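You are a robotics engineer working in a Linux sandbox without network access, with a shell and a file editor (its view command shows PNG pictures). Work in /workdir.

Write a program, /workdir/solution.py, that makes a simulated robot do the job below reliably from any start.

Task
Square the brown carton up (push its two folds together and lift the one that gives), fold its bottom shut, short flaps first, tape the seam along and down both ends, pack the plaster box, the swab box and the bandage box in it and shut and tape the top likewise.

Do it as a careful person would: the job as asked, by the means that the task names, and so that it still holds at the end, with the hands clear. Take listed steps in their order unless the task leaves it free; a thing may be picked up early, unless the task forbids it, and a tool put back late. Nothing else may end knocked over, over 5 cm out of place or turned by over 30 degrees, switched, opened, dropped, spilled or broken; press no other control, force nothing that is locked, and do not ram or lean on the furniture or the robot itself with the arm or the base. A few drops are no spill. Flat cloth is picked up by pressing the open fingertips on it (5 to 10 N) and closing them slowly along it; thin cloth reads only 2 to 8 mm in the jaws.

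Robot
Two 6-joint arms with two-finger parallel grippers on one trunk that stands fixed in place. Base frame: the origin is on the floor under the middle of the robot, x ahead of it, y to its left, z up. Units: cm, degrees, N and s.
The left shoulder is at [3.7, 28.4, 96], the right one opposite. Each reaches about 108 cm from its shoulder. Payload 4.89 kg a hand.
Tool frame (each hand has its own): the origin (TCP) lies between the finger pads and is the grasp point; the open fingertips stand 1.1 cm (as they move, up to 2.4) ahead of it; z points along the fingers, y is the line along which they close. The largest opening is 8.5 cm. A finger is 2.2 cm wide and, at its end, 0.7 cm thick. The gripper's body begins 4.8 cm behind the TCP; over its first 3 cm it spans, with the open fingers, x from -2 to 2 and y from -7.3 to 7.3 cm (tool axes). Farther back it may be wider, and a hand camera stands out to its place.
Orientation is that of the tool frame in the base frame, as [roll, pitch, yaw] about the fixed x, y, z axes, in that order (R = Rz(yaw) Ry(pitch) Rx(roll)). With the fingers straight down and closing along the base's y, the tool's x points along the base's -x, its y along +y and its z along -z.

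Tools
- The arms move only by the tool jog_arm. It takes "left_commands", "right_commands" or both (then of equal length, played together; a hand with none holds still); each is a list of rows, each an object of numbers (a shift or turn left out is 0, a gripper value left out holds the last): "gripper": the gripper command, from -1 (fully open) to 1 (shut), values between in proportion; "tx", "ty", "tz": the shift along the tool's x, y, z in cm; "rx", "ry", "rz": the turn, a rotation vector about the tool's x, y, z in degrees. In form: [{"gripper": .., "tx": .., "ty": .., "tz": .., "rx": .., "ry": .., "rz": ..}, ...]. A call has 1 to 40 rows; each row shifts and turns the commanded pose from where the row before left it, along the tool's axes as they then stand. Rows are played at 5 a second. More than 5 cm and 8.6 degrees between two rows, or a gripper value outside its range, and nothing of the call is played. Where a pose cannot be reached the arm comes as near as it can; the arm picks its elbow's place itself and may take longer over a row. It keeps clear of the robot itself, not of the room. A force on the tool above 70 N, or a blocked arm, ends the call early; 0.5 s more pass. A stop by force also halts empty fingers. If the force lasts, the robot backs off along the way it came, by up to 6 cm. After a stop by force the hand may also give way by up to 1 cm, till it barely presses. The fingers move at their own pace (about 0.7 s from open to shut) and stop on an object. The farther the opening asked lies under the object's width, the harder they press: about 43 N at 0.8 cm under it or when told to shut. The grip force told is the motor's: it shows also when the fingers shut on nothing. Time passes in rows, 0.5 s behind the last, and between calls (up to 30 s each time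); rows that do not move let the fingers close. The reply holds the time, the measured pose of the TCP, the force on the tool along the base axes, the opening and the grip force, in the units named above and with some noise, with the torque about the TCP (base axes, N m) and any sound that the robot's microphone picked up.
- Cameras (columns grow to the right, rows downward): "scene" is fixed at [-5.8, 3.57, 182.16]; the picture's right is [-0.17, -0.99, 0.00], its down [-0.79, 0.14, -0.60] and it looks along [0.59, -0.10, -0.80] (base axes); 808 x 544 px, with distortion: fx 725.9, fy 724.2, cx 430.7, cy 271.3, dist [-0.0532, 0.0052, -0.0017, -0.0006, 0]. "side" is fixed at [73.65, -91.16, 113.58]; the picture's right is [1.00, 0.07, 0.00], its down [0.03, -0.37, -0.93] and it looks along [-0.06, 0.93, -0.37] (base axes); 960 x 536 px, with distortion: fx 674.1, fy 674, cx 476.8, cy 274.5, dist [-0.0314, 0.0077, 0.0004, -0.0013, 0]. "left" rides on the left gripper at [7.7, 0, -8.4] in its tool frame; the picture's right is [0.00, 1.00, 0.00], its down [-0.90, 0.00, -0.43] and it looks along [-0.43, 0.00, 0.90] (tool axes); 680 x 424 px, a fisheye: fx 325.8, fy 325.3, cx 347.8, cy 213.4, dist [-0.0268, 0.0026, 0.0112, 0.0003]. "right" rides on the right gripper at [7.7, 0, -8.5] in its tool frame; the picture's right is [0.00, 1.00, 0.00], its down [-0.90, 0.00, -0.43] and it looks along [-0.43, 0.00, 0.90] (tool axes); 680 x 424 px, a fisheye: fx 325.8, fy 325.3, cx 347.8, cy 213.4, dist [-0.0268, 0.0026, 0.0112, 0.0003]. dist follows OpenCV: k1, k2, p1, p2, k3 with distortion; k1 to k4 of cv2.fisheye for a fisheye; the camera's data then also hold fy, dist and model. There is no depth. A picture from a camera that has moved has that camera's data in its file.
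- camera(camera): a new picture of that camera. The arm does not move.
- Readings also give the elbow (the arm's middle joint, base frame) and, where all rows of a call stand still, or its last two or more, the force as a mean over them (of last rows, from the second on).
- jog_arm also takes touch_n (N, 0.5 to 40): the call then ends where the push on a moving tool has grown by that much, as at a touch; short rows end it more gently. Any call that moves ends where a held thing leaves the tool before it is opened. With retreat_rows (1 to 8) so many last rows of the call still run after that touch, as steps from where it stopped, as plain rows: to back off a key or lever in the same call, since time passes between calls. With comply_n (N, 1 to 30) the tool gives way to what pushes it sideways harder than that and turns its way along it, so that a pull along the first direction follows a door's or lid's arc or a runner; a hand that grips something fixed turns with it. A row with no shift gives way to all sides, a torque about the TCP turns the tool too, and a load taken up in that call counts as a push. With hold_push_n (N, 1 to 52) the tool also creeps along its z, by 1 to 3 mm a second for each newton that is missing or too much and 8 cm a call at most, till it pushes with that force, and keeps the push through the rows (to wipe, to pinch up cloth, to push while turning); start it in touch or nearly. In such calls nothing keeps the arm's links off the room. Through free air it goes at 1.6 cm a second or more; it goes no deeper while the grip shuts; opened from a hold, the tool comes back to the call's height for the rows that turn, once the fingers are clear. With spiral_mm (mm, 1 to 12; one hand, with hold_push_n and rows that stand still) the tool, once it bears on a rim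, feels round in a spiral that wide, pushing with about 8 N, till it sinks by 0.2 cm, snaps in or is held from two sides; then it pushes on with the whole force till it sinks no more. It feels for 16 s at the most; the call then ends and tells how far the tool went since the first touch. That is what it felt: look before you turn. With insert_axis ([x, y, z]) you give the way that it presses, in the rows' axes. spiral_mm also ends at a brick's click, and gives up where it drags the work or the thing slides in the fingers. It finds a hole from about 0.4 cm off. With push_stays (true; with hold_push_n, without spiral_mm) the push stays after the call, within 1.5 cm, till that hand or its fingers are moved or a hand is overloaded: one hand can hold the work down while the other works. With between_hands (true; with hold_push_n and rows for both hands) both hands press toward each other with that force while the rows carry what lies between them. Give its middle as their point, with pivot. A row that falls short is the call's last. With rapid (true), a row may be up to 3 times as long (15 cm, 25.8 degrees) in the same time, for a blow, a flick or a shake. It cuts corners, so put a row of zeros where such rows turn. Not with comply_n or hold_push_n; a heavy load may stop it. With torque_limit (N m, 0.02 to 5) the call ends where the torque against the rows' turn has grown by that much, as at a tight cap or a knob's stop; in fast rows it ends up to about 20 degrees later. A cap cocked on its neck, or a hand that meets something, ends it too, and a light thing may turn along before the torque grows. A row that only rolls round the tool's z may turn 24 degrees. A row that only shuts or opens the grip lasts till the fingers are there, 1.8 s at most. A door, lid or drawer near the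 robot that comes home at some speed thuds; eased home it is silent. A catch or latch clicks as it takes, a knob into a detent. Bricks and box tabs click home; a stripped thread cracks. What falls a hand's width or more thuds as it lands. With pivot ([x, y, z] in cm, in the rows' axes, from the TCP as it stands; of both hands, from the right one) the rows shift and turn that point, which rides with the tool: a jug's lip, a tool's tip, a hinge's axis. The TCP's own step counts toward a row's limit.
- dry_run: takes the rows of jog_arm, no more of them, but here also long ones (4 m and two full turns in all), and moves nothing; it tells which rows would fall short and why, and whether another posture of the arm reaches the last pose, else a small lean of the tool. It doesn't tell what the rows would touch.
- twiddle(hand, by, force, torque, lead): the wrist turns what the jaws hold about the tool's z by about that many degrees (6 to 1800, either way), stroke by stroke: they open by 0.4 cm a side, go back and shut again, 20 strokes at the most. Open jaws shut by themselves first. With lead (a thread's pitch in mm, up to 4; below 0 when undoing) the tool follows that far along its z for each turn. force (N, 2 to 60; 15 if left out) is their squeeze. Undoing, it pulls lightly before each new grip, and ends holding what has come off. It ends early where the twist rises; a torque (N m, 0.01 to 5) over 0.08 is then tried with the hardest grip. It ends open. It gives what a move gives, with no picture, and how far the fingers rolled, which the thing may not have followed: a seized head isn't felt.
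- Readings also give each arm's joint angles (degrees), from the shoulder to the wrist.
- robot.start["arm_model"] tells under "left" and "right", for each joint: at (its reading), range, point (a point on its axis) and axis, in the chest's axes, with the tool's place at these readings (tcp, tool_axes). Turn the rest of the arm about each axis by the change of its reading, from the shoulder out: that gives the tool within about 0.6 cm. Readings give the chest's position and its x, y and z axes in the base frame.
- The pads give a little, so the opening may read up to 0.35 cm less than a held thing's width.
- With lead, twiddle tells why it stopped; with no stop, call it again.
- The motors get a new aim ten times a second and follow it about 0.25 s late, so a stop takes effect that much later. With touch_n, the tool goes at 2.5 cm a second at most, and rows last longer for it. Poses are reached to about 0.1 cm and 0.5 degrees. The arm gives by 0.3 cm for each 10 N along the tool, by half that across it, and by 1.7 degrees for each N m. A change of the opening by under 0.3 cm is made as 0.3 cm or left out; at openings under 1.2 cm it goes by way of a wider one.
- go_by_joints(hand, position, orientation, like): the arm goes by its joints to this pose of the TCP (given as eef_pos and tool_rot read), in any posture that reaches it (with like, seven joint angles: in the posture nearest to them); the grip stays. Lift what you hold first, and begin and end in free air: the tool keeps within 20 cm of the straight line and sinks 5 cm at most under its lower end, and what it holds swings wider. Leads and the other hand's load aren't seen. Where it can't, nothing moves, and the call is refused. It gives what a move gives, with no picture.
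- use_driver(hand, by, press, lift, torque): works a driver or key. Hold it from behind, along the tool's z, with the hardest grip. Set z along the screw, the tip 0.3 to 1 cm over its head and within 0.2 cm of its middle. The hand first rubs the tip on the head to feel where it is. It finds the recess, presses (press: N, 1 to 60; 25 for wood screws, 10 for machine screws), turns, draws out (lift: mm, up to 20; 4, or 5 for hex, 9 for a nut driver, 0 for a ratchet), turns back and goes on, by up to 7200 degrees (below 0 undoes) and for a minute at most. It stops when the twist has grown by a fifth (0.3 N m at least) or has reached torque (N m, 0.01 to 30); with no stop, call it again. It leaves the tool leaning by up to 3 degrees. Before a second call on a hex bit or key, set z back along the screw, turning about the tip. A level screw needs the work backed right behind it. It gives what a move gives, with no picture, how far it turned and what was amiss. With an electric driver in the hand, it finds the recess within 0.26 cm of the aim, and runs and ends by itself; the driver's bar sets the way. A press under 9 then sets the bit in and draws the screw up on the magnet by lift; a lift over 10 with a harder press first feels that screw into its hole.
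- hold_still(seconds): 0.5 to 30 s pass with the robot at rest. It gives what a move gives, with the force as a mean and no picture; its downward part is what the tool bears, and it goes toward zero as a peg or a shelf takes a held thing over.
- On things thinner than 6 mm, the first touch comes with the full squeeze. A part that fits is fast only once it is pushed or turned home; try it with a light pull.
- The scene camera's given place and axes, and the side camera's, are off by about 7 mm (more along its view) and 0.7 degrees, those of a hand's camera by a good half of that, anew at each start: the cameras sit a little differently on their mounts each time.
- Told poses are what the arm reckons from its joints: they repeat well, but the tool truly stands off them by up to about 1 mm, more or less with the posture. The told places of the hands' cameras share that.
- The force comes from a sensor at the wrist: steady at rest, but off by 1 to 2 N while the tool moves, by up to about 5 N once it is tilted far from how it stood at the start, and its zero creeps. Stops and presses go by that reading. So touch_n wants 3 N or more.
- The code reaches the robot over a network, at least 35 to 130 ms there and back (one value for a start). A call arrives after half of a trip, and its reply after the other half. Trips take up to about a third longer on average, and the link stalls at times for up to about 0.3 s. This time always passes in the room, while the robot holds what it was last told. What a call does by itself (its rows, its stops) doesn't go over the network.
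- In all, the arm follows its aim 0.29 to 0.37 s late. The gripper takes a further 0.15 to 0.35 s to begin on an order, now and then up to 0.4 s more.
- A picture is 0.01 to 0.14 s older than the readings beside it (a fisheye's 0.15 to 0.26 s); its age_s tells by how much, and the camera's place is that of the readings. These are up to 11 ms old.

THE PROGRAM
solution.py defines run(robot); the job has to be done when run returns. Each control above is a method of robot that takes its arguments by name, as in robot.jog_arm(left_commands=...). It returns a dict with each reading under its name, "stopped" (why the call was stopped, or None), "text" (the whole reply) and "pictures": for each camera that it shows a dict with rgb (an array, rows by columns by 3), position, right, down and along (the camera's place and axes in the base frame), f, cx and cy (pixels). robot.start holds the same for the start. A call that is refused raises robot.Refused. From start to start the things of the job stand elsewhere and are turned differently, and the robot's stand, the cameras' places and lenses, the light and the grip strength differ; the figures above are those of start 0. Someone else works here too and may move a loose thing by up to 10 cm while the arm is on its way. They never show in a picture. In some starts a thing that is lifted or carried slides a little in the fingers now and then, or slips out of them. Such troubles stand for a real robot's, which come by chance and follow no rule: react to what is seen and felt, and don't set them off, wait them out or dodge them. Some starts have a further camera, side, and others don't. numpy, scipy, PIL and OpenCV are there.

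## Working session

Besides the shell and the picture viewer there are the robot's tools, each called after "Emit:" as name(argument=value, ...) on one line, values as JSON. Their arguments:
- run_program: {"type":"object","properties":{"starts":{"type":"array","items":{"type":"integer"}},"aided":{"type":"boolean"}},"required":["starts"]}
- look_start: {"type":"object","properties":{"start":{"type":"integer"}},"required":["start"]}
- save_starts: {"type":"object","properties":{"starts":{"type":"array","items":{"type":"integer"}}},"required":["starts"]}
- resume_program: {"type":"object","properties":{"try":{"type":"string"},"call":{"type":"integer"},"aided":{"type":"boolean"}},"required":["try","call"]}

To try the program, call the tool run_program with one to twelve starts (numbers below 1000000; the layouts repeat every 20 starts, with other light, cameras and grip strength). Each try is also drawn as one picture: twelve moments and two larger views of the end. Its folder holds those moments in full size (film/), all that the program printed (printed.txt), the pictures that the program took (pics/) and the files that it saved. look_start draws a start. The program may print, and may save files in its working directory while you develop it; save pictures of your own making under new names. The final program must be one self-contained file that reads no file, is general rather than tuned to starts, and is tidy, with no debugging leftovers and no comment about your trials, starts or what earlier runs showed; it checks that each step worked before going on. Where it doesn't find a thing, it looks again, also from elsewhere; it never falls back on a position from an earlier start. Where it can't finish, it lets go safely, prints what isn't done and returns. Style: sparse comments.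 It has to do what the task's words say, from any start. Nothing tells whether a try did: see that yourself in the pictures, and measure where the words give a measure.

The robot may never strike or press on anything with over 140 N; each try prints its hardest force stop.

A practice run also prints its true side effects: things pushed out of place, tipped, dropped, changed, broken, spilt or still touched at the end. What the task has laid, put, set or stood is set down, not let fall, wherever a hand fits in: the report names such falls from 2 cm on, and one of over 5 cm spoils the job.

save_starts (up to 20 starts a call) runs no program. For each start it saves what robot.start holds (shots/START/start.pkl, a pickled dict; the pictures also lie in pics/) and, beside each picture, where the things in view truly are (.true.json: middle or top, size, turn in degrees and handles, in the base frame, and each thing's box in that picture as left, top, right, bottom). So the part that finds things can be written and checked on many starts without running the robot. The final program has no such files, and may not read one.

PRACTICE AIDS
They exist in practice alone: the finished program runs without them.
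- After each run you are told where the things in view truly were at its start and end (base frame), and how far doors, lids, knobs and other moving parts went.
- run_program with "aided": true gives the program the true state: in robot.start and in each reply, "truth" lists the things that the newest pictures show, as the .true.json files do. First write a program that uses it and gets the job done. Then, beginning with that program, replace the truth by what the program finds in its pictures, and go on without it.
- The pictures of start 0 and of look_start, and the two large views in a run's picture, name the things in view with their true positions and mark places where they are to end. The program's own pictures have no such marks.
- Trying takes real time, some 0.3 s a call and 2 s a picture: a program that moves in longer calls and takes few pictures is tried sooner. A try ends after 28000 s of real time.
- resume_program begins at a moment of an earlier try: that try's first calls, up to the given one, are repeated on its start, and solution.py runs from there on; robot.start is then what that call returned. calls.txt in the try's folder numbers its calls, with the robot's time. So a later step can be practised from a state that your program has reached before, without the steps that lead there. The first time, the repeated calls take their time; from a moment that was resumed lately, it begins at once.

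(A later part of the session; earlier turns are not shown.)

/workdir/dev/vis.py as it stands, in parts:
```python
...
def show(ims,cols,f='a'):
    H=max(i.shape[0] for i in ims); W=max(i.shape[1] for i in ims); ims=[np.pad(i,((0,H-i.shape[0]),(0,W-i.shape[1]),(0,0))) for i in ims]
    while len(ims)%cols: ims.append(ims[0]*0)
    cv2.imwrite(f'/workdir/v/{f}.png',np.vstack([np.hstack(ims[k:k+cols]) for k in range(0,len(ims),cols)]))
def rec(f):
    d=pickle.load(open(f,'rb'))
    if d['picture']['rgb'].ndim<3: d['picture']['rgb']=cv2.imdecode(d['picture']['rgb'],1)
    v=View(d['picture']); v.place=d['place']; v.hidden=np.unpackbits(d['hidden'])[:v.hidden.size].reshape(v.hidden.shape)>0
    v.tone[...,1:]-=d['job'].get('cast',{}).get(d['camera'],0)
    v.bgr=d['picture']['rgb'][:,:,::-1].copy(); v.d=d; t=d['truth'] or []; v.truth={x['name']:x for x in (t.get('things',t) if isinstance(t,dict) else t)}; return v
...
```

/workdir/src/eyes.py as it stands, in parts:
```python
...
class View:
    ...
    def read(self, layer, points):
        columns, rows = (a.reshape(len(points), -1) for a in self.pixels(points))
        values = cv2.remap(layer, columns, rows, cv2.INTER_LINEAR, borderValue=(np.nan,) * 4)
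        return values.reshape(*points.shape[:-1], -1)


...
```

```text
truly, at the end (base frame, cm): brown carton middle [70.9, 2.6, 77.0], turned -41.0 degrees; plaster box middle [69.8, -6.5, 74.3], turned -40.0 degrees; brown carton inside top [65.9, -3.1, 72.8], turned -41.0 degrees; swab box middle [61.9, 0.4, 74.6], turned -42.0 degrees; bandage box middle [69.4, -6.1, 77.7], turned 139.0 degrees; brown carton left top flap middle [60.5, 1.7, 81.4], turned to 90.0 degrees (shut 90.0, open 0.0); brown carton right top flap middle [71.5, -8.2, 81.4], turned to 90.0 degrees (shut 90.0, open 0.0); brown carton left wall middle [57.6, 4.1, 77.0], turned to 88.5 degrees (shut 90.0, open 0.0); brown carton right wall middle [74.4, -10.6, 77.0], turned to 88.5 degrees (shut 90.0, open 0.0); brown carton back top flap middle [63.6, -6.3, 81.8], turned to 90.1 degrees (shut 90.0, open 0.0); brown carton front top flap middle [68.4, -0.2, 81.8], turned to 90.3 degrees (shut 90.0, open 0.0); brown carton left bottom flap middle [60.5, 1.7, 72.5], turned to 89.7 degrees (shut 90.0, open 0.0); brown carton back wall middle [61.1, -9.2, 77.0], turned to 91.5 degrees (shut 90.0, open 0.0); brown carton right bottom flap middle [71.5, -8.2, 72.5], turned to 89.7 degrees (shut 90.0, open 0.0); brown carton back bottom flap middle [63.6, -6.3, 72.2], turned to 90.0 degrees (shut 90.0, open 0.0); brown carton front bottom flap middle [68.4, -0.2, 72.2], turned to 90.0 degrees (shut 90.0, open 0.0)
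truly, parts that move: brown carton back bottom flap turns from 90 (shut) to 0 (open) degrees: 0 at the start, -2.1 to 90.3 on the way, 90 at the end; brown carton front bottom flap turns from 90 (shut) to 0 (open) degrees: 0 at the start, -1.4 to 90.9 on the way, 90 at the end; brown carton left bottom flap turns from 90 (shut) to 0 (open) degrees: 0 at the start, 0 to 100.8 on the way, 89.7 at the end; brown carton right bottom flap turns from 90 (shut) to 0 (open) degrees: -0 at the start, -0 to 98 on the way, 89.7 at the end; brown carton back wall turns from 90 (shut) to 0 (open) degrees: 178 at the start, 45.2 to 178 on the way, 91.5 at the end; brown carton left wall turns from 90 (shut) to 0 (open) degrees: 2 at the start, 2 to 134.8 on the way, 88.5 at the end; brown carton right wall turns from 90 (shut) to 0 (open) degrees: 2 at the start, 2 to 134.8 on the way, 88.5 at the end; brown carton back top flap turns from 90 (shut) to 0 (open) degrees: 0 at the start, -35.7 to 90.3 on the way, 90.1 at the end
The carton is packed, and taped at both ends.
626.1 shut

start 270: the program ran to its end; ended at 648 s after 233 calls; force stops 0; side effects: none; picture: runs/057_start270/film.png
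truly, at the start (base frame, cm): brown carton middle [65.0, 0.0, 72.2], turned -45.0 degrees; plaster box middle [41.9, 10.7, 73.6], turned 55.0 degrees; brown carton inside top [62.0, -3.0, 79.8], turned -45.0 degrees; swab box middle [47.2, 21.5, 73.9], turned -87.0 degrees; bandage box middle [55.5, 26.5, 73.8], turned -45.0 degrees; carton leaflet middle [87.0, 11.3, 85.3], turned -45.0 degrees; brown carton left top flap middle [68.4, 8.3, 72.8], turned to 0.0 degrees (shut 90.0, open 0.0); brown carton left bottom flap middle [56.7, -3.4, 72.8], turned to 0.0 degrees (shut 90.0, open 0.0); brown carton front bottom flap middle [58.9, -6.1, 72.2], turned to 0.0 degrees (shut 90.0, open 0.0); brown carton front top flap middle [71.1, 6.1, 72.2], turned to 0.0 degrees (shut 90.0, open 0.0); brown carton back bottom flap middle [69.5, -16.7, 73.1], turned to 0.0 degrees (shut 90.0, open 0.0); brown carton left wall middle [62.5, 2.4, 72.8], turned to 2.0 degrees (shut 90.0, open 0.0); brown carton right bottom flap middle [72.3, -18.9, 72.4], turned to -0.0 degrees (shut 90.0, open 0.0); brown carton back wall middle [75.6, -10.6, 73.1], turned to 178.0 degrees (shut 90.0, open 0.0); brown carton right wall middle [78.1, -13.1, 72.4], turned to 2.0 degrees (shut 90.0, open 0.0); brown carton back top flap middle [81.7, -4.5, 73.1], turned to 0.0 degrees (shut 90.0, open 0.0)
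truly, at the end (base frame, cm): brown carton middle [66.5, 0.7, 77.0], turned -44.0 degrees; plaster box middle [65.2, -8.8, 74.3], turned -41.0 degrees; brown carton inside top [61.2, -4.8, 72.8], turned -44.0 degrees; swab box middle [57.5, -1.3, 74.6], turned -43.0 degrees; bandage box middle [64.2, -7.9, 77.7], turned -43.0 degrees; brown carton left top flap middle [56.0, 0.2, 81.4], turned to 90.0 degrees (shut 90.0, open 0.0); brown carton right top flap middle [66.6, -10.1, 81.4], turned to 90.0 degrees (shut 90.0, open 0.0); brown carton left wall middle [53.2, 2.8, 77.0], turned to 88.9 degrees (shut 90.0, open 0.0); brown carton right wall middle [69.4, -12.7, 77.0], turned to 88.9 degrees (shut 90.0, open 0.0); brown carton back top flap middle [58.7, -7.8, 81.8], turned to 90.1 degrees (shut 90.0, open 0.0); brown carton front top flap middle [63.8, -2.1, 81.8], turned to 90.3 degrees (shut 90.0, open 0.0); brown carton left bottom flap middle [56.0, 0.2, 72.5], turned to 89.7 degrees (shut 90.0, open 0.0); brown carton right bottom flap middle [66.6, -10.1, 72.5], turned to 89.7 degrees (shut 90.0, open 0.0); brown carton back wall middle [56.1, -10.6, 77.0], turned to 91.1 degrees (shut 90.0, open 0.0); red tape gun middle [96.4, -25.3, 74.9], turned 45.0 degrees; brown carton front bottom flap middle [63.8, -2.1, 72.2], turned to 90.0 degrees (shut 90.0, open 0.0)
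truly, parts that move: brown carton left top flap turns from 90 (shut) to 0 (open) degrees: 0 at the start, 0 to 97.8 on the way, 90 at the end; brown carton left bottom flap turns from 90 (shut) to 0 (open) degrees: 0 at the start, 0 to 100.1 on the way, 89.7 at the end; brown carton front bottom flap turns from 90 (shut) to 0 (open) degrees: 0 at the start, -1.5 to 90.5 on the way, 90 at the end; brown carton front top flap turns from 90 (shut) to 0 (open) degrees: 0 at the start, -35.7 to 90.3 on the way, 90.3 at the end; brown carton back bottom flap turns from 90 (shut) to 0 (open) degrees: 0 at the start, -1.5 to 90.3 on the way, 90 at the end; brown carton left wall turns from 90 (shut) to 0 (open) degrees: 2 at the start, 2 to 134.3 on the way, 88.9 at the end; brown carton right bottom flap turns from 90 (shut) to 0 (open) degrees: -0 at the start, -0 to 92.9 on the way, 89.7 at the end; brown carton back wall turns from 90 (shut) to 0 (open) degrees: 178 at the start, 45.7 to 178 on the way, 91.1 at the end
The carton is packed, and taped at both ends.
647.2 shut

start 269: the program ran to its end; ended at 658 s after 244 calls; force stops 0; side effects: none; picture: runs/057_start269/film.png
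truly, at the start (base frame, cm): brown carton middle [75.0, -13.7, 72.2], turned -35.0 degrees; plaster box middle [48.2, 4.8, 73.6], turned -97.0 degrees; brown carton inside top [72.6, -17.2, 79.8], turned -35.0 degrees; swab box middle [58.9, 9.9, 73.9], turned -44.0 degrees; bandage box middle [69.1, 14.5, 73.8], turned -7.0 degrees; brown carton front bottom flap middle [70.0, -20.8, 72.2], turned to 0.0 degrees (shut 90.0, open 0.0); brown carton left bottom flap middle [67.4, -18.4, 72.8], turned to 0.0 degrees (shut 90.0, open 0.0); brown carton back bottom flap middle [82.3, -29.4, 73.1], turned to 0.0 degrees (shut 90.0, open 0.0); brown carton right bottom flap middle [85.4, -31.1, 72.4], turned to -0.0 degrees (shut 90.0, open 0.0); brown carton left wall middle [72.1, -11.7, 72.8], turned to 2.0 degrees (shut 90.0, open 0.0); brown carton back wall middle [87.2, -22.3, 73.1], turned to 178.0 degrees (shut 90.0, open 0.0); brown carton right wall middle [90.1, -24.4, 72.4], turned to 2.0 degrees (shut 90.0, open 0.0); brown carton left top flap middle [76.9, -5.0, 72.8], turned to 0.0 degrees (shut 90.0, open 0.0); brown carton front top flap middle [80.0, -6.7, 72.2], turned to 0.0 degrees (shut 90.0, open 0.0); brown carton back top flap middle [92.2, -15.3, 73.1], turned to 0.0 degrees (shut 90.0, open 0.0)
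truly, at the end (base frame, cm): brown carton middle [76.5, -9.6, 77.0], turned -41.0 degrees; plaster box middle [75.6, -18.7, 74.3], turned 139.0 degrees; brown carton inside top [71.4, -15.3, 72.8], turned -41.0 degrees; swab box middle [67.9, -11.7, 74.6], turned -42.0 degrees; bandage box middle [74.8, -18.1, 77.7], turned -42.0 degrees; brown carton left top flap middle [65.8, -10.4, 81.4], turned to 90.0 degrees (shut 90.0, open 0.0); brown carton right top flap middle [76.9, -20.2, 81.4], turned to 90.0 degrees (shut 90.0, open 0.0); brown carton left wall middle [63.0, -7.9, 77.0], turned to 90.1 degrees (shut 90.0, open 0.0); brown carton right wall middle [79.7, -22.7, 77.0], turned to 90.1 degrees (shut 90.0, open 0.0); brown carton back top flap middle [68.8, -18.2, 81.8], turned to 90.1 degrees (shut 90.0, open 0.0); brown carton front top flap middle [73.9, -12.4, 81.8], turned to 90.3 degrees (shut 90.0, open 0.0); brown carton back wall middle [66.3, -21.1, 77.0], turned to 89.9 degrees (shut 90.0, open 0.0); brown carton left bottom flap middle [65.8, -10.4, 72.5], turned to 89.7 degrees (shut 90.0, open 0.0); brown carton right bottom flap middle [76.9, -20.2, 72.5], turned to 89.7 degrees (shut 90.0, open 0.0); brown carton back bottom flap middle [68.8, -18.2, 72.2], turned to 90.0 degrees (shut 90.0, open 0.0); brown carton front bottom flap middle [73.9, -12.4, 72.2], turned to 90.0 degrees (shut 90.0, open 0.0)
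truly, parts that move: brown carton front bottom flap turns from 90 (shut) to 0 (open) degrees: 0 at the start, 0 to 90.6 on the way, 90 at the end; brown carton left bottom flap turns from 90 (shut) to 0 (open) degrees: 0 at the start, 0 to 98.7 on the way, 89.7 at the end; brown carton back bottom flap turns from 90 (shut) to 0 (open) degrees: 0 at the start, 0 to 90.3 on the way, 90 at the end; brown carton right bottom flap turns from 90 (shut) to 0 (open) degrees: -0 at the start, -0 to 97 on the way, 89.7 at the end; brown carton left wall turns from 90 (shut) to 0 (open) degrees: 2 at the start, 2 to 134.7 on the way, 90.1 at the end; brown carton back wall turns from 90 (shut) to 0 (open) degrees: 178 at the start, 45.3 to 178 on the way, 89.9 at the end; brown carton right wall turns from 90 (shut) to 0 (open) degrees: 2 at the start, 2 to 134.7 on the way, 90.1 at the end; brown carton left top flap turns from 90 (shut) to 0 (open) degrees: 0 at the start, 0 to 97.2 on the way, 90 at the end
The carton is packed, and taped at both ends.
657.6 shut

start 277: the program ran to its end; ended at 639 s after 235 calls; force stops 0; side effects: none; picture: runs/057_start277/film.png
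truly, at the start (base frame, cm): brown carton middle [65.9, -0.8, 72.2], turned -29.0 degrees; plaster box middle [47.0, 14.1, 73.6], turned 133.0 degrees; brown carton inside top [63.9, -4.5, 79.8], turned -29.0 degrees; swab box middle [56.0, 19.3, 73.9], turned -48.0 degrees; bandage box middle [57.7, 33.7, 73.8], turned 83.0 degrees; brown carton left bottom flap middle [58.8, -6.3, 72.8], turned to 0.0 degrees (shut 90.0, open 0.0); brown carton front bottom flap middle [61.7, -8.3, 72.2], turned to 0.0 degrees (shut 90.0, open 0.0); brown carton back bottom flap middle [74.8, -15.7, 73.1], turned to 0.0 degrees (shut 90.0, open 0.0); brown carton left wall middle [62.9, 0.9, 72.8], turned to 2.0 degrees (shut 90.0, open 0.0); brown carton right bottom flap middle [78.0, -17.1, 72.4], turned to -0.0 degrees (shut 90.0, open 0.0); brown carton back wall middle [79.0, -8.2, 73.1], turned to 178.0 degrees (shut 90.0, open 0.0); brown carton left top flap middle [66.9, 8.1, 72.8], turned to 0.0 degrees (shut 90.0, open 0.0); brown carton right wall middle [82.1, -9.9, 72.4], turned to 2.0 degrees (shut 90.0, open 0.0); brown carton front top flap middle [70.2, 6.7, 72.2], turned to 0.0 degrees (shut 90.0, open 0.0); brown carton back top flap middle [83.2, -0.7, 73.1], turned to 0.0 degrees (shut 90.0, open 0.0); brown carton right top flap middle [86.1, -2.7, 72.4], turned to -0.0 degrees (shut 90.0, open 0.0)
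truly, at the end (base frame, cm): brown carton middle [72.6, 5.0, 77.0], turned -31.0 degrees; plaster box middle [73.2, -4.1, 74.3], turned 149.0 degrees; brown carton inside top [68.7, -1.6, 72.8], turned -31.0 degrees; swab box middle [64.7, 1.3, 74.6], turned 150.0 degrees; bandage box middle [72.5, -3.7, 77.7], turned 149.0 degrees; brown carton left top flap middle [62.5, 2.1, 81.4], turned to 90.0 degrees (shut 90.0, open 0.0); brown carton right top flap middle [75.1, -5.5, 81.4], turned to 90.0 degrees (shut 90.0, open 0.0); brown carton left wall middle [59.1, 4.0, 77.0], turned to 89.0 degrees (shut 90.0, open 0.0); brown carton back top flap middle [66.9, -5.1, 81.8], turned to 90.1 degrees (shut 90.0, open 0.0); brown carton front top flap middle [70.6, 1.7, 81.8], turned to 90.3 degrees (shut 90.0, open 0.0); brown carton right wall middle [78.4, -7.4, 77.0], turned to 89.0 degrees (shut 90.0, open 0.0); brown carton back wall middle [64.9, -8.4, 77.0], turned to 91.0 degrees (shut 90.0, open 0.0); brown carton left bottom flap middle [62.5, 2.1, 72.5], turned to 89.7 degrees (shut 90.0, open 0.0); brown carton right bottom flap middle [75.1, -5.5, 72.5], turned to 89.7 degrees (shut 90.0, open 0.0); brown carton back bottom flap middle [66.9, -5.1, 72.2], turned to 90.0 degrees (shut 90.0, open 0.0); brown carton front bottom flap middle [70.6, 1.7, 72.2], turned to 90.0 degrees (shut 90.0, open 0.0)
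truly, parts that move: brown carton left bottom flap turns from 90 (shut) to 0 (open) degrees: 0 at the start, 0 to 100.5 on the way, 89.7 at the end; brown carton front bottom flap turns from 90 (shut) to 0 (open) degrees: 0 at the start, -1.4 to 90.9 on the way, 90 at the end; brown carton back bottom flap turns from 90 (shut) to 0 (open) degrees: 0 at the start, -3.9 to 90.3 on the way, 90 at the end; brown carton left wall turns from 90 (shut) to 0 (open) degrees: 2 at the start, 2 to 134.7 on the way, 89 at the end; brown carton right bottom flap turns from 90 (shut) to 0 (open) degrees: -0 at the start, -0 to 98.2 on the way, 89.7 at the end; brown carton back wall turns from 90 (shut) to 0 (open) degrees: 178 at the start, 45.3 to 178 on the way, 91 at the end; brown carton left top flap turns from 90 (shut) to 0 (open) degrees: 0 at the start, 0 to 98.7 on the way, 90 at the end; brown carton right wall turns from 90 (shut) to 0 (open) degrees: 2 at the start, 2 to 134.7 on the way, 89 at the end
The carton is packed, and taped at both ends.
638.6 shut

start 264: the program ran to its end; ended at 732 s after 266 calls; force stops 0; side effects: none; picture: runs/057_start264/film.png
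truly, at the start (base frame, cm): brown carton middle [65.0, -18.4, 72.2], turned -51.0 degrees; plaster box middle [39.7, 4.4, 73.6], turned 57.0 degrees; brown carton inside top [61.7, -21.0, 79.8], turned -51.0 degrees; swab box middle [49.3, 2.2, 73.9], turned -134.0 degrees; bandage box middle [59.0, 12.6, 73.8], turned 91.0 degrees; brown carton back bottom flap middle [67.7, -35.5, 73.1], turned to 0.0 degrees (shut 90.0, open 0.0); brown carton front bottom flap middle [58.3, -23.8, 72.2], turned to 0.0 degrees (shut 90.0, open 0.0); brown carton left bottom flap middle [56.4, -20.9, 72.8], turned to 0.0 degrees (shut 90.0, open 0.0); brown carton right bottom flap middle [70.3, -37.9, 72.4], turned to -0.0 degrees (shut 90.0, open 0.0); brown carton back wall middle [74.4, -30.0, 73.1], turned to 178.0 degrees (shut 90.0, open 0.0); brown carton left wall middle [62.7, -15.7, 72.8], turned to 2.0 degrees (shut 90.0, open 0.0); brown carton right wall middle [76.7, -32.7, 72.4], turned to 2.0 degrees (shut 90.0, open 0.0); brown carton back top flap middle [81.1, -24.5, 73.1], turned to 0.0 degrees (shut 90.0, open 0.0); brown carton front top flap middle [71.7, -12.9, 72.2], turned to 0.0 degrees (shut 90.0, open 0.0); brown carton left top flap middle [69.1, -10.5, 72.8], turned to 0.0 degrees (shut 90.0, open 0.0); brown carton right top flap middle [83.0, -27.5, 72.4], turned to -0.0 degrees (shut 90.0, open 0.0)
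truly, at the end (base frame, cm): brown carton middle [64.7, -11.8, 77.0], turned -47.0 degrees; plaster box middle [62.9, -21.1, 74.3], turned -45.0 degrees; brown carton inside top [59.1, -17.1, 72.8], turned -47.0 degrees; swab box middle [55.6, -13.7, 74.6], turned -46.0 degrees; bandage box middle [62.3, -20.4, 77.7], turned 134.0 degrees; brown carton left top flap middle [54.1, -11.8, 81.4], turned to 90.0 degrees (shut 90.0, open 0.0); brown carton right top flap middle [64.2, -22.5, 81.4], turned to 90.0 degrees (shut 90.0, open 0.0); brown carton left wall middle [51.4, -9.0, 77.0], turned to 89.6 degrees (shut 90.0, open 0.0); brown carton right wall middle [66.8, -25.3, 77.0], turned to 89.6 degrees (shut 90.0, open 0.0); brown carton back top flap middle [56.4, -19.8, 81.8], turned to 90.0 degrees (shut 90.0, open 0.0); brown carton front top flap middle [61.9, -14.5, 81.8], turned to 90.3 degrees (shut 90.0, open 0.0); brown carton left bottom flap middle [54.1, -11.8, 72.5], turned to 89.7 degrees (shut 90.0, open 0.0); brown carton right bottom flap middle [64.2, -22.5, 72.5], turned to 89.7 degrees (shut 90.0, open 0.0); brown carton back wall middle [53.6, -22.5, 77.0], turned to 90.4 degrees (shut 90.0, open 0.0); red tape gun middle [93.3, -40.3, 74.9], turned 50.0 degrees; brown carton back bottom flap middle [56.4, -19.8, 72.2], turned to 90.0 degrees (shut 90.0, open 0.0)
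truly, parts that move: brown carton back bottom flap turns from 90 (shut) to 0 (open) degrees: 0 at the start, -1.5 to 90.3 on the way, 90 at the end; brown carton front bottom flap turns from 90 (shut) to 0 (open) degrees: 0 at the start, -1.4 to 90.5 on the way, 90 at the end; brown carton left bottom flap turns from 90 (shut) to 0 (open) degrees: 0 at the start, 0 to 101.3 on the way, 89.7 at the end; brown carton right bottom flap turns from 90 (shut) to 0 (open) degrees: -0 at the start, -0 to 93.2 on the way, 89.7 at the end; brown carton back wall turns from 90 (shut) to 0 (open) degrees: 178 at the start, 45.5 to 178 on the way, 90.4 at the end; brown carton left wall turns from 90 (shut) to 0 (open) degrees: 2 at the start, 2 to 134.5 on the way, 89.6 at the end; brown carton right wall turns from 90 (shut) to 0 (open) degrees: 2 at the start, 2 to 134.5 on the way, 89.6 at the end; brown carton back top flap turns from 90 (shut) to 0 (open) degrees: 0 at the start, -40.8 to 90.7 on the way, 90 at the end
The carton is packed, and taped at both ends.
731.6 shut
```

```bash
cd /workdir; mkdir -p good057 && cp src/*.py good057/; for s in runs/057_start*; do echo "== $s"; grep -E "TROUBLE|DROPPED|route|short " $s/log.txt | grep -v "short flaps" | cut -c1-170; python3 - $s <<'E'
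import sys,re,numpy as np
t=open(sys.argv[1]+'/log.txt').read()
print(' tape', [ (round(float(np.nanmin(a)),2),int(np.isnan(a).sum())) for a in [np.array(list(map(float,m.split()))) for m in re.findall(r'TAPE \[([^\]]*)\]',t)]])
E
done
```

```text
== runs/057_start255
 tape [(0.25, 0), (0.21, 0)]
== runs/057_start256
 tape [(0.24, 0), (0.22, 0)]
== runs/057_start258
 tape [(0.24, 0), (0.19, 0)]
== runs/057_start262
 tape [(0.21, 0), (0.22, 0)]
== runs/057_start263
route -0.84
route -0.47
[TROUBLE out of reach] t=731.3   | l [-0.18  2.61 10.28] F [-1.3  1.7  5.4] g 8.55 | r [  1.37 -14.    24.53] F [-3.  -0.3  2.2] g 0.0
[TROUBLE out of reach] t=760.2   | l [-0.39  2.72 10.06] F [-0.9  0.3  5.1] g 8.52 | r [  1.42 -14.22  23.52] F [-3.1 -0.3  2.3] g 0.0
[TROUBLE out of reach] t=789.1   | l [-0.21  2.67 10.03] F [-1.  -0.3  4.9] g 8.52 | r [  1.33 -14.1   22.83] F [-3.6 -0.2  1.9] g 0.0
[TROUBLE out of reach] t=817.9   | l [-0.29  2.73 10.1 ] F [-1.9  0.1  5.1] g 8.52 | r [  1.27 -14.14  23.17] F [-3.2 -0.2  2.3] g 0.0
route -0.3
route -0.56
 tape [(0.12, 5), (0.1, 0), (0.14, 5), (0.13, 2), (0.15, 5), (0.15, 0)]
== runs/057_start264
[TROUBLE the roller is not on the seam] t=215.0   | l [-7.27  6.65 19.8 ] F [-9.6 -1.1 20. ] g 0.0 | r [-17.77  -0.02  33.5 ] F [10.8 -1.2 -1.7] g 3.33
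 tape [(-0.06, 6), (-0.06, 0), (0.2, 0), (0.16, 0)]
== runs/057_start266
 tape [(0.23, 0), (0.22, 0)]
== runs/057_start269
 tape [(0.24, 0), (0.21, 0)]
== runs/057_start270
 tape [(0.19, 0), (0.24, 0)]
== runs/057_start277
route -0.4
[DROPPED] t=442.8 stopped in row 12 (left hand): the held thing left the tool; the commanded pose is now the measured one thud | l [-13.63  10.31  23.51] F [-0.2  0.1  0.
 tape [(0.23, 0), (0.22, 0)]
```

```bash
cd /workdir && grep -n "" runs/057_start264/log.txt | sed -n 18,48p | cut -c1-230; echo; grep -n "" runs/057_start263/log.txt | awk -F: '$1>8' | grep -vE "^[0-9]+: |rolled|wall |gripped" | cut -c1-200 | head -90
```

```text
18:push 0.46 7.1
19:[turned 8.7] t=104.7   | l [-19.7   -4.59  12.83] F [-9.8 -3.   0.6] g 5.07 | r [ 7.45 -3.24 13.56] F [ 7.5  2.6 -3. ] g 0.0
20:SEE #11 carton at [-10.7 -20.2] -0  [('standing', 0.62), ('tube', 0.0)] standing 90 
21:[short flaps 5.4] t=129.3   | l [-0.16  2.8  17.37] F [-2.1  0.2  6.1] g 8.61 | r [13.67  2.69 29.62] F [-0.4  2.8 -3. ] g 0.0
22:[front flap 3.0 18.3] t=139.1   | l [-0.15  2.65 17.36] F [-0.3 -2.3  4.6] g 8.55 | r [ 3.7  -4.33 19.88] F [-4.4  3.4 15.1] g 0.0
23:[shut 0.18] t=153.3   | l [-4.34 -0.12 18.88] F [ 1.7 -2.  20.6] g 8.68 | r [ 4.7  -8.47 24.81] F [-1.1  0.4 -3.6] g 0.0
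24:SEE #13 carton at [ -9.1 -20.4] 1  [('capped', 0.55)] capped 90 
25:SEE #13 carton at [ -9.1 -20.1] 1  0 seam 0 
26:SEE #14 red tape gun at [ 30.8 -12. ] 94  1.0 
27:SEE #15 red tape gun at [ 30.8 -12.5] 94  0.75 
28:[gun] t=177.9   | l [-5.98 -0.19 18.84] F [ 0.7 -2.5 20.4] g 8.68 | r [42.03  3.21  7.96] F [-1.2 -0.5 -5.9] g 2.21
29:HELD 0.0 0.1
30:[gun ready] t=183.7   | l [-5.98 -0.19 18.84] F [ 0.8 -2.4 20.7] g 8.68 | r [14.54  0.2  38.53] F [-0.7 -0.8 -8.2] g 2.21
31:[wall 12.47 1.25 6.5N [12.06 -0.01 -4.59]] t=190.6   | l [-6.03 -0.17 18.85] F [-1.4 -1.9 20.9] g 8.68 | r [11.56  0.01 31.16] F [ 5.7  0.4 -8.5] g 2.21
32:[rolled [10.19  0.12  1.75]] t=196.2   | l [-6.05 -0.14 18.84] F [-0.4 -1.3 19.9] g 8.68 | r [10.34 -0.03 37.5 ] F [-0.8 -1.3  4.7] g 2.21
33:[rolled [7.32 0.15 1.75]] t=197.9   | l [-6.05 -0.16 18.83] F [-0.4 -1.6 19.9] g 8.68 | r [ 7.09  0.13 37.5 ] F [ 1. -0.  4.] g 2.21
34:[braced] t=207.3   | l [-7.27  6.63 19.82] F [-7.4 -0.8 19.7] g 0.0 | r [ 6.96  0.13 37.49] F [-0.5 -0.1  3.1] g 2.21
35:[rolled [-8.99 -0.39 -0.05]] t=215.0   | l [-7.27  6.65 19.8 ] F [-9.6 -1.1 20. ] g 0.0 | r [-17.77  -0.02  33.5 ] F [10.8 -1.2 -1.7] g 3.33
36:[TROUBLE the roller is not on the seam] t=215.0   | l [-7.27  6.65 19.8 ] F [-9.6 -1.1 20. ] g 0.0 | r [-17.77  -0.02  33.5 ] F [10.8 -1.2 -1.7] g 3.33
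37:[tape gun down] t=229.1 stopped in row 3 (right hand): the force on the tool changed by as much as was asked; the commanded pose now lies on the row's line, as far along as the tool got  | l [-7.2   6.55 29.01] F [-2.  -1.   0.
38:SEE #18 carton at [ -9.5 -20.3] -3  [('capped', 0.56)] capped 90 
39:TAPE [ 0.01  0.01  0.01  0.    0.03  0.    0.02  0.05  0.    0.01  0.01  0.01  0.01  0.01 -0.03 -0.06   nan   nan   nan   nan   nan   nan -0.03 -0.03 -0.03 -0.03 -0.03 -0.02  0.04  0.03 -0.03 -0.04 -0.
40:  0.01  0.01  0.    0.01]
41:SEE #20 carton at [ -9.5 -20.1] -2  [('capped', 0.56)] capped 90 
42:TAPE [ 0.01  0.01  0.01  0.    0.03  0.    0.02  0.05  0.    0.01  0.01  0.01  0.01  0.01  0.04 -0.06  0.02  0.02  0.05  0.08  0.05  0.01  0.01 -0.02 -0.02 -0.02 -0.01 -0.02  0.04  0.03 -0.03  0.02  0.01
43:  0.01  0.01  0.01  0.02]
44:[front flap 0.6 18.6] t=260.5   | l [-26.46  -0.86  33.9 ] F [-1.1 -2.2  0.4] g 8.53 | r [ 3.68 -4.52 19.91] F [-4.1  0.9 15.7] g 0.0
45:[shut 0.22] t=273.4   | l [-4.42  0.09 18.89] F [ 0.9 -1.2 19.5] g 8.63 | r [ 4.69 -8.58 24.84] F [-0.9 -0.1 -3.1] g 0.0
46:SEE #22 carton at [ -8.6 -19.9] -2  [('capped', 0.52)] capped 90 
47:SEE #22 carton at [ -8.6 -20. ] -2  0 seam 0 
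48:SEE #23 red tape gun at [ 30.6 -11.3] 95  1.0 

9:[slid] t=26.8   | l [-15.23  -5.08  30.17] F [-2.3 -1.4  1.1] g 8.52 | r [13.65 -1.93  3.47] F [ 0.3 -1.3 13.5] g 4.29
10:SEE #9 carton at [ -3.1 -16.7] -8  [('tube', 0.0), ('flat', 0.69)] flat 0 
11:ROOM None 0.83
12:table 71.95 seen 72.12 [-0.3  0.6  1.1]
13:table 71.98 seen 72.12 [-1.   1.1  2. ]
14:plan square the carton 0.58 {'left': (), 'right': (1, 0)}
15:[pushed] t=64.8   | l [-12.65  -0.03   2.17] F [-11.2  -0.9   1.8] g 5.04 | r [27.36 -0.04  2.81] F [10.6 -0.8  1. ] g 0.0
16:[raised] t=71.3   | l [-13.07  -0.08   2.22] F [-2.4 -0.6 -1.4] g 5.04 | r [12.75 -0.03 17.5 ] F [ 2.2 -1.   7. ] g 0.0
17:[raised] t=72.7   | l [-13.07  -0.08   2.22] F [-2.3 -0.8 -1.2] g 5.04 | r [12.73 -0.01 17.48] F [ 2.3 -1.8 11.1] g 0.0
18:[on top] t=79.9   | l [-0.34 -0.03 17.91] F [-2.1 -1.8  7.6] g 5.04 | r [12.74  0.01 17.48] F [ 2.8 -1.2 10.6] g 0.0
19:[peak] t=91.1   | l [-11.11  -0.07  13.61] F [-2.  -1.2  2.6] g 5.04 | r [15.8  -0.07 20.25] F [-0.6  0.2 -0.1] g 0.0
20:SEE #11 carton at [ -2.3 -16.8] -8  [('tube', 0.59), ('flat', 0.0)] tube 89 
21:PLACE -0.09 [ -5.  -14.7] 48
22:push 0.44 9.6
23:[turned 9.7] t=132.3   | l [-11.03  -9.03  13.  ] F [-8.1 -9.8  3.3] g 5.01 | r [ 4.66 12.81 14.21] F [5.5 6.8 3. ] g 0.0
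24:route -0.84
25:SEE #13 carton at [ -4.9 -15.2] 46  [('standing', 0.64), ('tube', 0.0)] standing 90 
26:[short flaps 4.7] t=159.7   | l [-0.24  2.69 17.4 ] F [-1.5  1.5  6.4] g 8.64 | r [13.54  2.39 29.57] F [-3.8 -0.7  3.4] g 0.0
27:plan fold the front flap 0.21 {'right': (-1, 35, 25), 'left': None}
28:[front flap 3.4 18.5] t=170.6   | l [-0.25  2.58 17.38] F [-0.  -1.3  5.1] g 8.61 | r [ 4.31 -4.29 19.73] F [-7.   3.1 21.1] g 0.0
29:[shut 0.04] t=184.7   | l [-4.03 -0.1  18.72] F [-0.9  0.2 18.4] g 8.73 | r [ 6.8  -8.24 24.47] F [-3.6  0.3  1.9] g 0.0
30:SEE #15 carton at [ -3.7 -14.5] 46  [('capped', 0.55)] capped 90 
31:SEE #15 carton at [ -3.7 -14.5] 46  0 seam 0 
32:SEE #16 red tape gun at [33.8 -4.5] 81  1.0 
33:plan take the gun -0.69 {'right': (1.5,), 'left': None}
34:plan take the gun -0.69 {'right': (1.5,), 'left': None}
35:plan take the gun -0.11 {'right': (1.5,), 'left': None}
36:plan take the gun -1.94 {'right': (1.5,), 'left': None}
37:plan take the gun -1.25 {'right': (1.5,), 'left': None}
38:plan take the gun 0.44 {'right': (1.5,), 'left': None}
39:SEE #17 red tape gun at [33.7 -4.5] 82  1.0 
40:SEE #18 red tape gun at [33.5 -4.8] 81  1.0 
41:SEE #19 red tape gun at [34.6 -2. ] 90  1.0 
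42:SEE #20 red tape gun at [34.6 -2.6] 90  1.0 
43:[gun] t=235.6   | l [-5.43  0.17 18.71] F [-2.1 -0.1 19. ] g 8.73 | r [ 33.29 -23.55   7.83] F [-0.5  1.1 -7.9] g 2.19
44:HELD 1.0 0.57
45:[gun ready] t=241.5   | l [-5.43  0.17 18.71] F [-2.1 -0.2 19. ] g 8.73 | r [14.44 -0.24 38.76] F [-3.1 -0.1 -5.5] g 2.19
46:plan hold the carton from behind 0.0 {'left': ((-30, 35), -5, 15), 'right': (-48,)}
50:[braced] t=265.3   | l [-5.82  6.08 19.76] F [-4.6  0.1 20. ] g 0.0 | r [ 6.86 -0.04 37.82] F [-1.4  0.9  5.7] g 2.19
53:[down [-11.88   0.16  -5.87]] t=283.3  rip | l [-5.74  6.13 19.75] F [-1.1  1.  19.1] g 0.0 | r [-24.08   0.08  26.04] F [-9.6  0.1 -7.4] g 2.37
54:[away] t=286.3  snap | l [-5.74  6.13 19.75] F [-2.5  1.3 19.9] g 0.0 | r [-24.35   0.02  39.89] F [-2.3  1.1 -7.7] g 2.25
55:[tape gun down] t=298.1 stopped in row 2 (right hand): the force on the tool changed by as much as was asked; the commanded pose now lies on the row's line, as far along as the tool got  | l [-5.74
56:SEE #23 carton at [ -3.5 -14.2] 46  [('capped', 0.61)] capped 90 
57:TAPE [0.15 0.16 0.15 0.14 0.12 0.41 0.41 0.42 0.41 0.41 0.42 0.42 0.41 0.42 0.41 0.42 0.42 0.42 0.43 0.42 0.42 0.42 0.42 0.42 0.41 0.42 0.43 0.42 0.42 0.42 0.42 0.42  nan  nan  nan  nan  nan]
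58:SEE #25 carton at [ -3.5 -14.2] 46  [('capped', 0.61)] capped 90 
59:TAPE [0.15 0.16 0.16 0.14 0.12 0.42 0.42 0.43 0.43 0.42 0.42 0.42 0.43 0.42 0.42 0.43 0.43 0.43 0.43 0.43 0.44 0.43 0.42 0.43 0.42 0.43 0.43 0.42 0.43 0.42 0.44 0.43 0.13 0.16 0.14 0.14 0.1 ]
60:plan fold the front flap 0.17 {'right': (-1, 35, 25), 'left': None}
61:[front flap 0.1 19.4] t=327.3   | l [-17.97  19.52  33.9 ] F [-4.2  1.1  1.3] g 8.52 | r [ 4.16 -4.48 19.75] F [-8.2 -0.3 21.2] g 0.0
62:[shut 0.21] t=340.3   | l [-4.34 -0.02 18.84] F [-4.9  0.2 20.8] g 8.55 | r [ 6.59 -8.24 24.49] F [-3.3 -0.3  1.8] g 0.0
63:SEE #27 carton at [ -3.8 -14.2] 46  [('capped', 0.56)] capped 90 
64:SEE #27 carton at [ -3.8 -14.2] 48  0 seam 0 
65:SEE #28 red tape gun at [34.7 -2.7] 89  1.0 
66:SEE #29 red tape gun at [34.6 -3.4] 89  1.0 
67:[gun] t=364.2 stopped in row 4 (right hand): the held thing left the tool; the commanded pose is now the measured one  | l [-4.15 -0.12 18.84] F [-4.3 -0.3 21. ] g 8.55 | r [ 31.96 -25.23   7.93] F
68:SEE #30 red tape gun at [34.9 -3. ] 90  1.0 
69:SEE #31 red tape gun at [34.9 -3.6] 89  1.0 
70:[gun] t=387.4   | l [-4.14 -0.12 18.84] F [-3.8 -0.4 21. ] g 8.55 | r [ 31.96 -25.51   7.83] F [-0.3  0.3 -7.9] g 2.19
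71:HELD 6.7 0.73
72:[gun ready] t=393.5   | l [-4.14 -0.12 18.84] F [-3.8 -0.4 20.4] g 8.55 | r [14.38 -0.15 38.77] F [-2.   0.1 -5.5] g 2.19
73:plan hold the carton from behind -0.16 {'left': ((-30, 35), -5, 30), 'right': (-48,)}
77:[braced] t=416.3  rip | l [-5.61  6.29 19.83] F [-3.9 -0.3 20.7] g 0.0 | r [ 6.74  0.   38.37] F [-1.3  1.3  5.9] g 2.19
80:[down [-12.45   0.05  -5.41]] t=434.3  rip | l [-5.52  6.34 19.83] F [-1.2  0.6 20. ] g 0.0 | r [-24.58   0.    26.55] F [-10.    0.2  -7.5] g 2.37
81:[away] t=437.2  snap | l [-5.53  6.35 19.82] F [-1.5  0.9 20.6] g 0.0 | r [-24.79   0.07  40.4 ] F [-1.3  0.7 -8.2] g 2.19
82:route -0.47
83:[tape gun down] t=450.3 stopped in row 8 (right hand): the force on the tool changed by as much as was asked; the commanded pose now lies on the row's line, as far along as the tool got  | l [-5.54
84:SEE #34 carton at [ -3.5 -14. ] 47  [('capped', 0.61)] capped 90 
85:TAPE [0.17 0.16 0.17 0.14 0.14 0.42 0.42 0.42 0.42 0.43 0.43 0.43 0.43 0.42 0.43 0.42 0.42 0.42 0.42 0.42 0.41 0.42 0.42 0.42 0.42 0.42 0.41 0.43 0.43 0.43 0.43 0.42  nan  nan  nan  nan  nan]
86:SEE #36 carton at [ -3.4 -14.1] 47  [('capped', 0.62)] capped 90 
87:TAPE [0.17 0.16 0.17 0.14 0.14 0.42 0.42 0.42 0.42 0.43 0.43 0.43 0.43 0.43 0.43 0.43 0.43 0.42 0.43 0.43 0.43 0.43 0.43 0.42 0.42 0.42 0.43 0.43 0.43 0.43 0.43 0.42 0.13 0.14 0.15  nan  nan]
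88:push 0.48 7.8
89:[turned 10.6] t=488.4   | l [-14.85   0.95   9.1 ] F [-13.5   1.2   6.5] g 5.13 | r [11.89 -0.13  9.28] F [4.9 0.2 8.2] g 0.0
90:SEE #38 carton at [ -4.5 -14.9] 47  [('lying', 0.72), ('capped', 0.39)] lying 90 
91:plan turn the carton over 0.17 {'left': ((35, 0), 45), 'right': ((26, 20), 20)}
92:push 0.34 8.1
93:[turned 7.1] t=519.5   | l [-13.44   1.01   6.  ] F [-10.1   0.4   2.3] g 5.04 | r [13.36  0.21  7.  ] F [ 3.5 -0.3  6.2] g 0.0
94:SEE #40 carton at [ -4.7 -14.5] 48  [('open', 0.63), ('lying', 0.28)] open 90 
95:SEE #42 carton at [ -4.6 -14.8] 44  [('splayed', 0.65), ('open', 0.46)] splayed 90 
96:SEE #43 plaster box at [-36.5 -23.2] -13  0.82 
97:SEE #44 plaster box at [-36.8 -23. ] 167  0.83 
99:[set 0.05] t=587.3 stopped in row 11 (left hand): the force on the tool changed by as much as was asked; the commanded pose now lies on the row's line, as far along as the tool got  | l [ 3.89 -0. 
100:SEE #46 carton at [ -4.7 -14.8] 44  [('splayed', 0.7)] splayed 90 
101:PACKED 50 [ 4.54 -0.35]
102:SEE #47 swab box at [-30.5 -13.1] -177  0.79 
103:SEE #48 swab box at [-30.5 -12.8] -176  0.84 
105:[set -0.01] t=633.8 stopped in row 11 (left hand): the force on the tool changed by as much as was asked; the commanded pose now lies on the row's line, as far along as the tool got  | l [-2.58  0
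106:SEE #50 carton at [ -4.7 -14.8] 44  [('splayed', 0.69)] splayed 90 
107:PACKED 46 [-13.59 -44.81] 46 [-4.77 -0.12]
108:SEE #51 bandage box at [-35.2  -2. ] 74  0.81 
109:SEE #52 bandage box at [-35.4  -2.1] 75  0.77 
110:SEE #54 carton at [ -4.8 -14.8] 44  [('splayed', 0.73)] splayed 90 
```

```bash
cd /workdir && grep -n "" runs/057_start263/log.txt | sed -n 111,150p | grep -vE "^[0-9]+: |rolled|wall |gripped" | cut -c1-200; grep -n "out of reach" runs/057_start263/calls.txt | head -5 | cut -c1-300; cat > /tmp/v.py <<'E'
exec(open('dev/vis.py').read())
show([rec(f'runs/057_start264/view_{k:03d}.pkl').bgr for k in (15,16)]+[rec(f'runs/057_start263/view_{k:03d}.pkl').bgr for k in (24,25)],2)
E
python3 /tmp/v.py
```

```text
111:PACKED 13 [-11.61  21.8 ] 2 [-8.56 27.08]
112:SEE #55 bandage box at [-29.8  -3. ] 79  0.76 
113:SEE #56 bandage box at [-30.  -3.] 80  0.77 
115:[set 3.24] t=697.6 stopped in row 3 (left hand): the force on the tool changed by as much as was asked; the commanded pose now lies on the row's line, as far along as the tool got  | l [ 3.3  -0.0
116:SEE #58 carton at [ -5. -15.] 44  [('splayed', 0.71)] splayed 90 
117:PACKED 54 [ 5.63 -0.02]
118:SEE #60 carton at [ -4.6 -14.8] 44  [('splayed', 0.65)] splayed 90 
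119:[short flaps 5.4] t=725.8   | l [-0.17  2.63 10.32] F [-2.1  2.2  6.3] g 8.61 | r [13.56  2.35 22.46] F [-3.5 -1.3  3.2] g 0.0
120:plan fold the front flap -0.06 {'right': (-1, 35, 25), 'left': None}
121:[TROUBLE out of reach] t=731.3   | l [-0.18  2.61 10.28] F [-1.3  1.7  5.4] g 8.55 | r [  1.37 -14.    24.53] F [-3.  -0.3  2.2] g 0.0
122:SEE #62 carton at [ -3.9 -14.6] 44  [('splayed', 0.52), ('shut', 0.48)] splayed 90 
123:[short flaps 4.3] t=754.4   | l [-0.39  2.72 10.08] F [-1.1  0.3  5.8] g 8.55 | r [13.63  2.4  22.45] F [-3.8 -1.2  3.6] g 0.0
124:plan fold the front flap -0.02 {'right': (-1, 35, 25), 'left': None}
125:[TROUBLE out of reach] t=760.2   | l [-0.39  2.72 10.06] F [-0.9  0.3  5.1] g 8.52 | r [  1.42 -14.22  23.52] F [-3.1 -0.3  2.3] g 0.0
126:SEE #64 carton at [ -3.8 -14.6] 44  [('splayed', 0.53), ('shut', 0.51)] splayed 90 
127:[short flaps 4.1] t=783.4   | l [-0.22  2.67 10.02] F [-2.1  0.1  5. ] g 8.52 | r [13.55  2.38 22.4 ] F [-3.4 -1.1  3.4] g 0.0
128:plan fold the front flap 0.01 {'right': (-1, 35, 25), 'left': None}
129:[TROUBLE out of reach] t=789.1   | l [-0.21  2.67 10.03] F [-1.  -0.3  4.9] g 8.52 | r [  1.33 -14.1   22.83] F [-3.6 -0.2  1.9] g 0.0
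130:SEE #66 carton at [ -3.9 -14.7] 44  [('splayed', 0.55), ('shut', 0.51)] splayed 90 
131:[short flaps 5.0] t=812.2   | l [-0.29  2.73 10.1 ] F [-2.2  0.2  5.8] g 8.52 | r [13.55  2.48 22.54] F [-3.5 -1.2  3.4] g 0.0
132:plan fold the front flap -0.0 {'right': (-1, 35, 25), 'left': None}
133:[TROUBLE out of reach] t=817.9   | l [-0.29  2.73 10.1 ] F [-1.9  0.1  5.1] g 8.52 | r [  1.27 -14.14  23.17] F [-3.2 -0.2  2.3] g 0.0
134:SEE #68 carton at [ -3.8 -14.6] 45  [('splayed', 0.54), ('shut', 0.5)] splayed 90 
135:[short flaps 4.9] t=841.0   | l [-0.25  2.71 10.05] F [-1.1 -0.1  5.3] g 8.55 | r [13.65  2.4  22.42] F [-3.5 -1.8  3.4] g 0.0
136:plan fold the front flap 0.04 {'right': (-1, 35, 25), 'left': None}
137:[front flap 6.0 12.9] t=853.9   | l [-0.22  2.73 10.07] F [-0.1 -0.2  4.6] g 8.52 | r [ 4.33 -4.26 12.33] F [-4.   5.6 14.9] g 0.0
138:[shut -0.24] t=868.6   | l [-4.   -0.17 11.33] F [ 0.1 -3.  20.4] g 8.67 | r [ 6.77 -8.21 17.33] F [-3.3 -0.1  1.6] g 0.0
139:SEE #70 carton at [ -3.8 -14.7] 44  [('shut', 0.56)] shut 90 
140:SEE #70 carton at [ -3.6 -14.8] 45  0 seam 0 
141:SEE #71 red tape gun at [34.7 -2.1] 90  1.0 
142:SEE #72 red tape gun at [34.6 -2.7] 90  1.0 
143:[gun] t=892.4   | l [-3.94  0.04 11.3 ] F [ 0.7 -3.7 19.5] g 8.73 | r [ 33.89 -22.82   7.86] F [-0.5  0.6 -7.8] g 2.19
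144:route -0.3
145:HELD 3.1 0.72
146:[gun ready] t=898.3   | l [-3.94  0.04 11.3 ] F [-0.3 -3.4 20.1] g 8.73 | r [14.43 -0.07 31.57] F [-2.1  0.  -6.2] g 2.19
147:plan hold the carton from behind -0.11 {'left': ((-30, 35), -5, 30), 'right': (-48,)}
```

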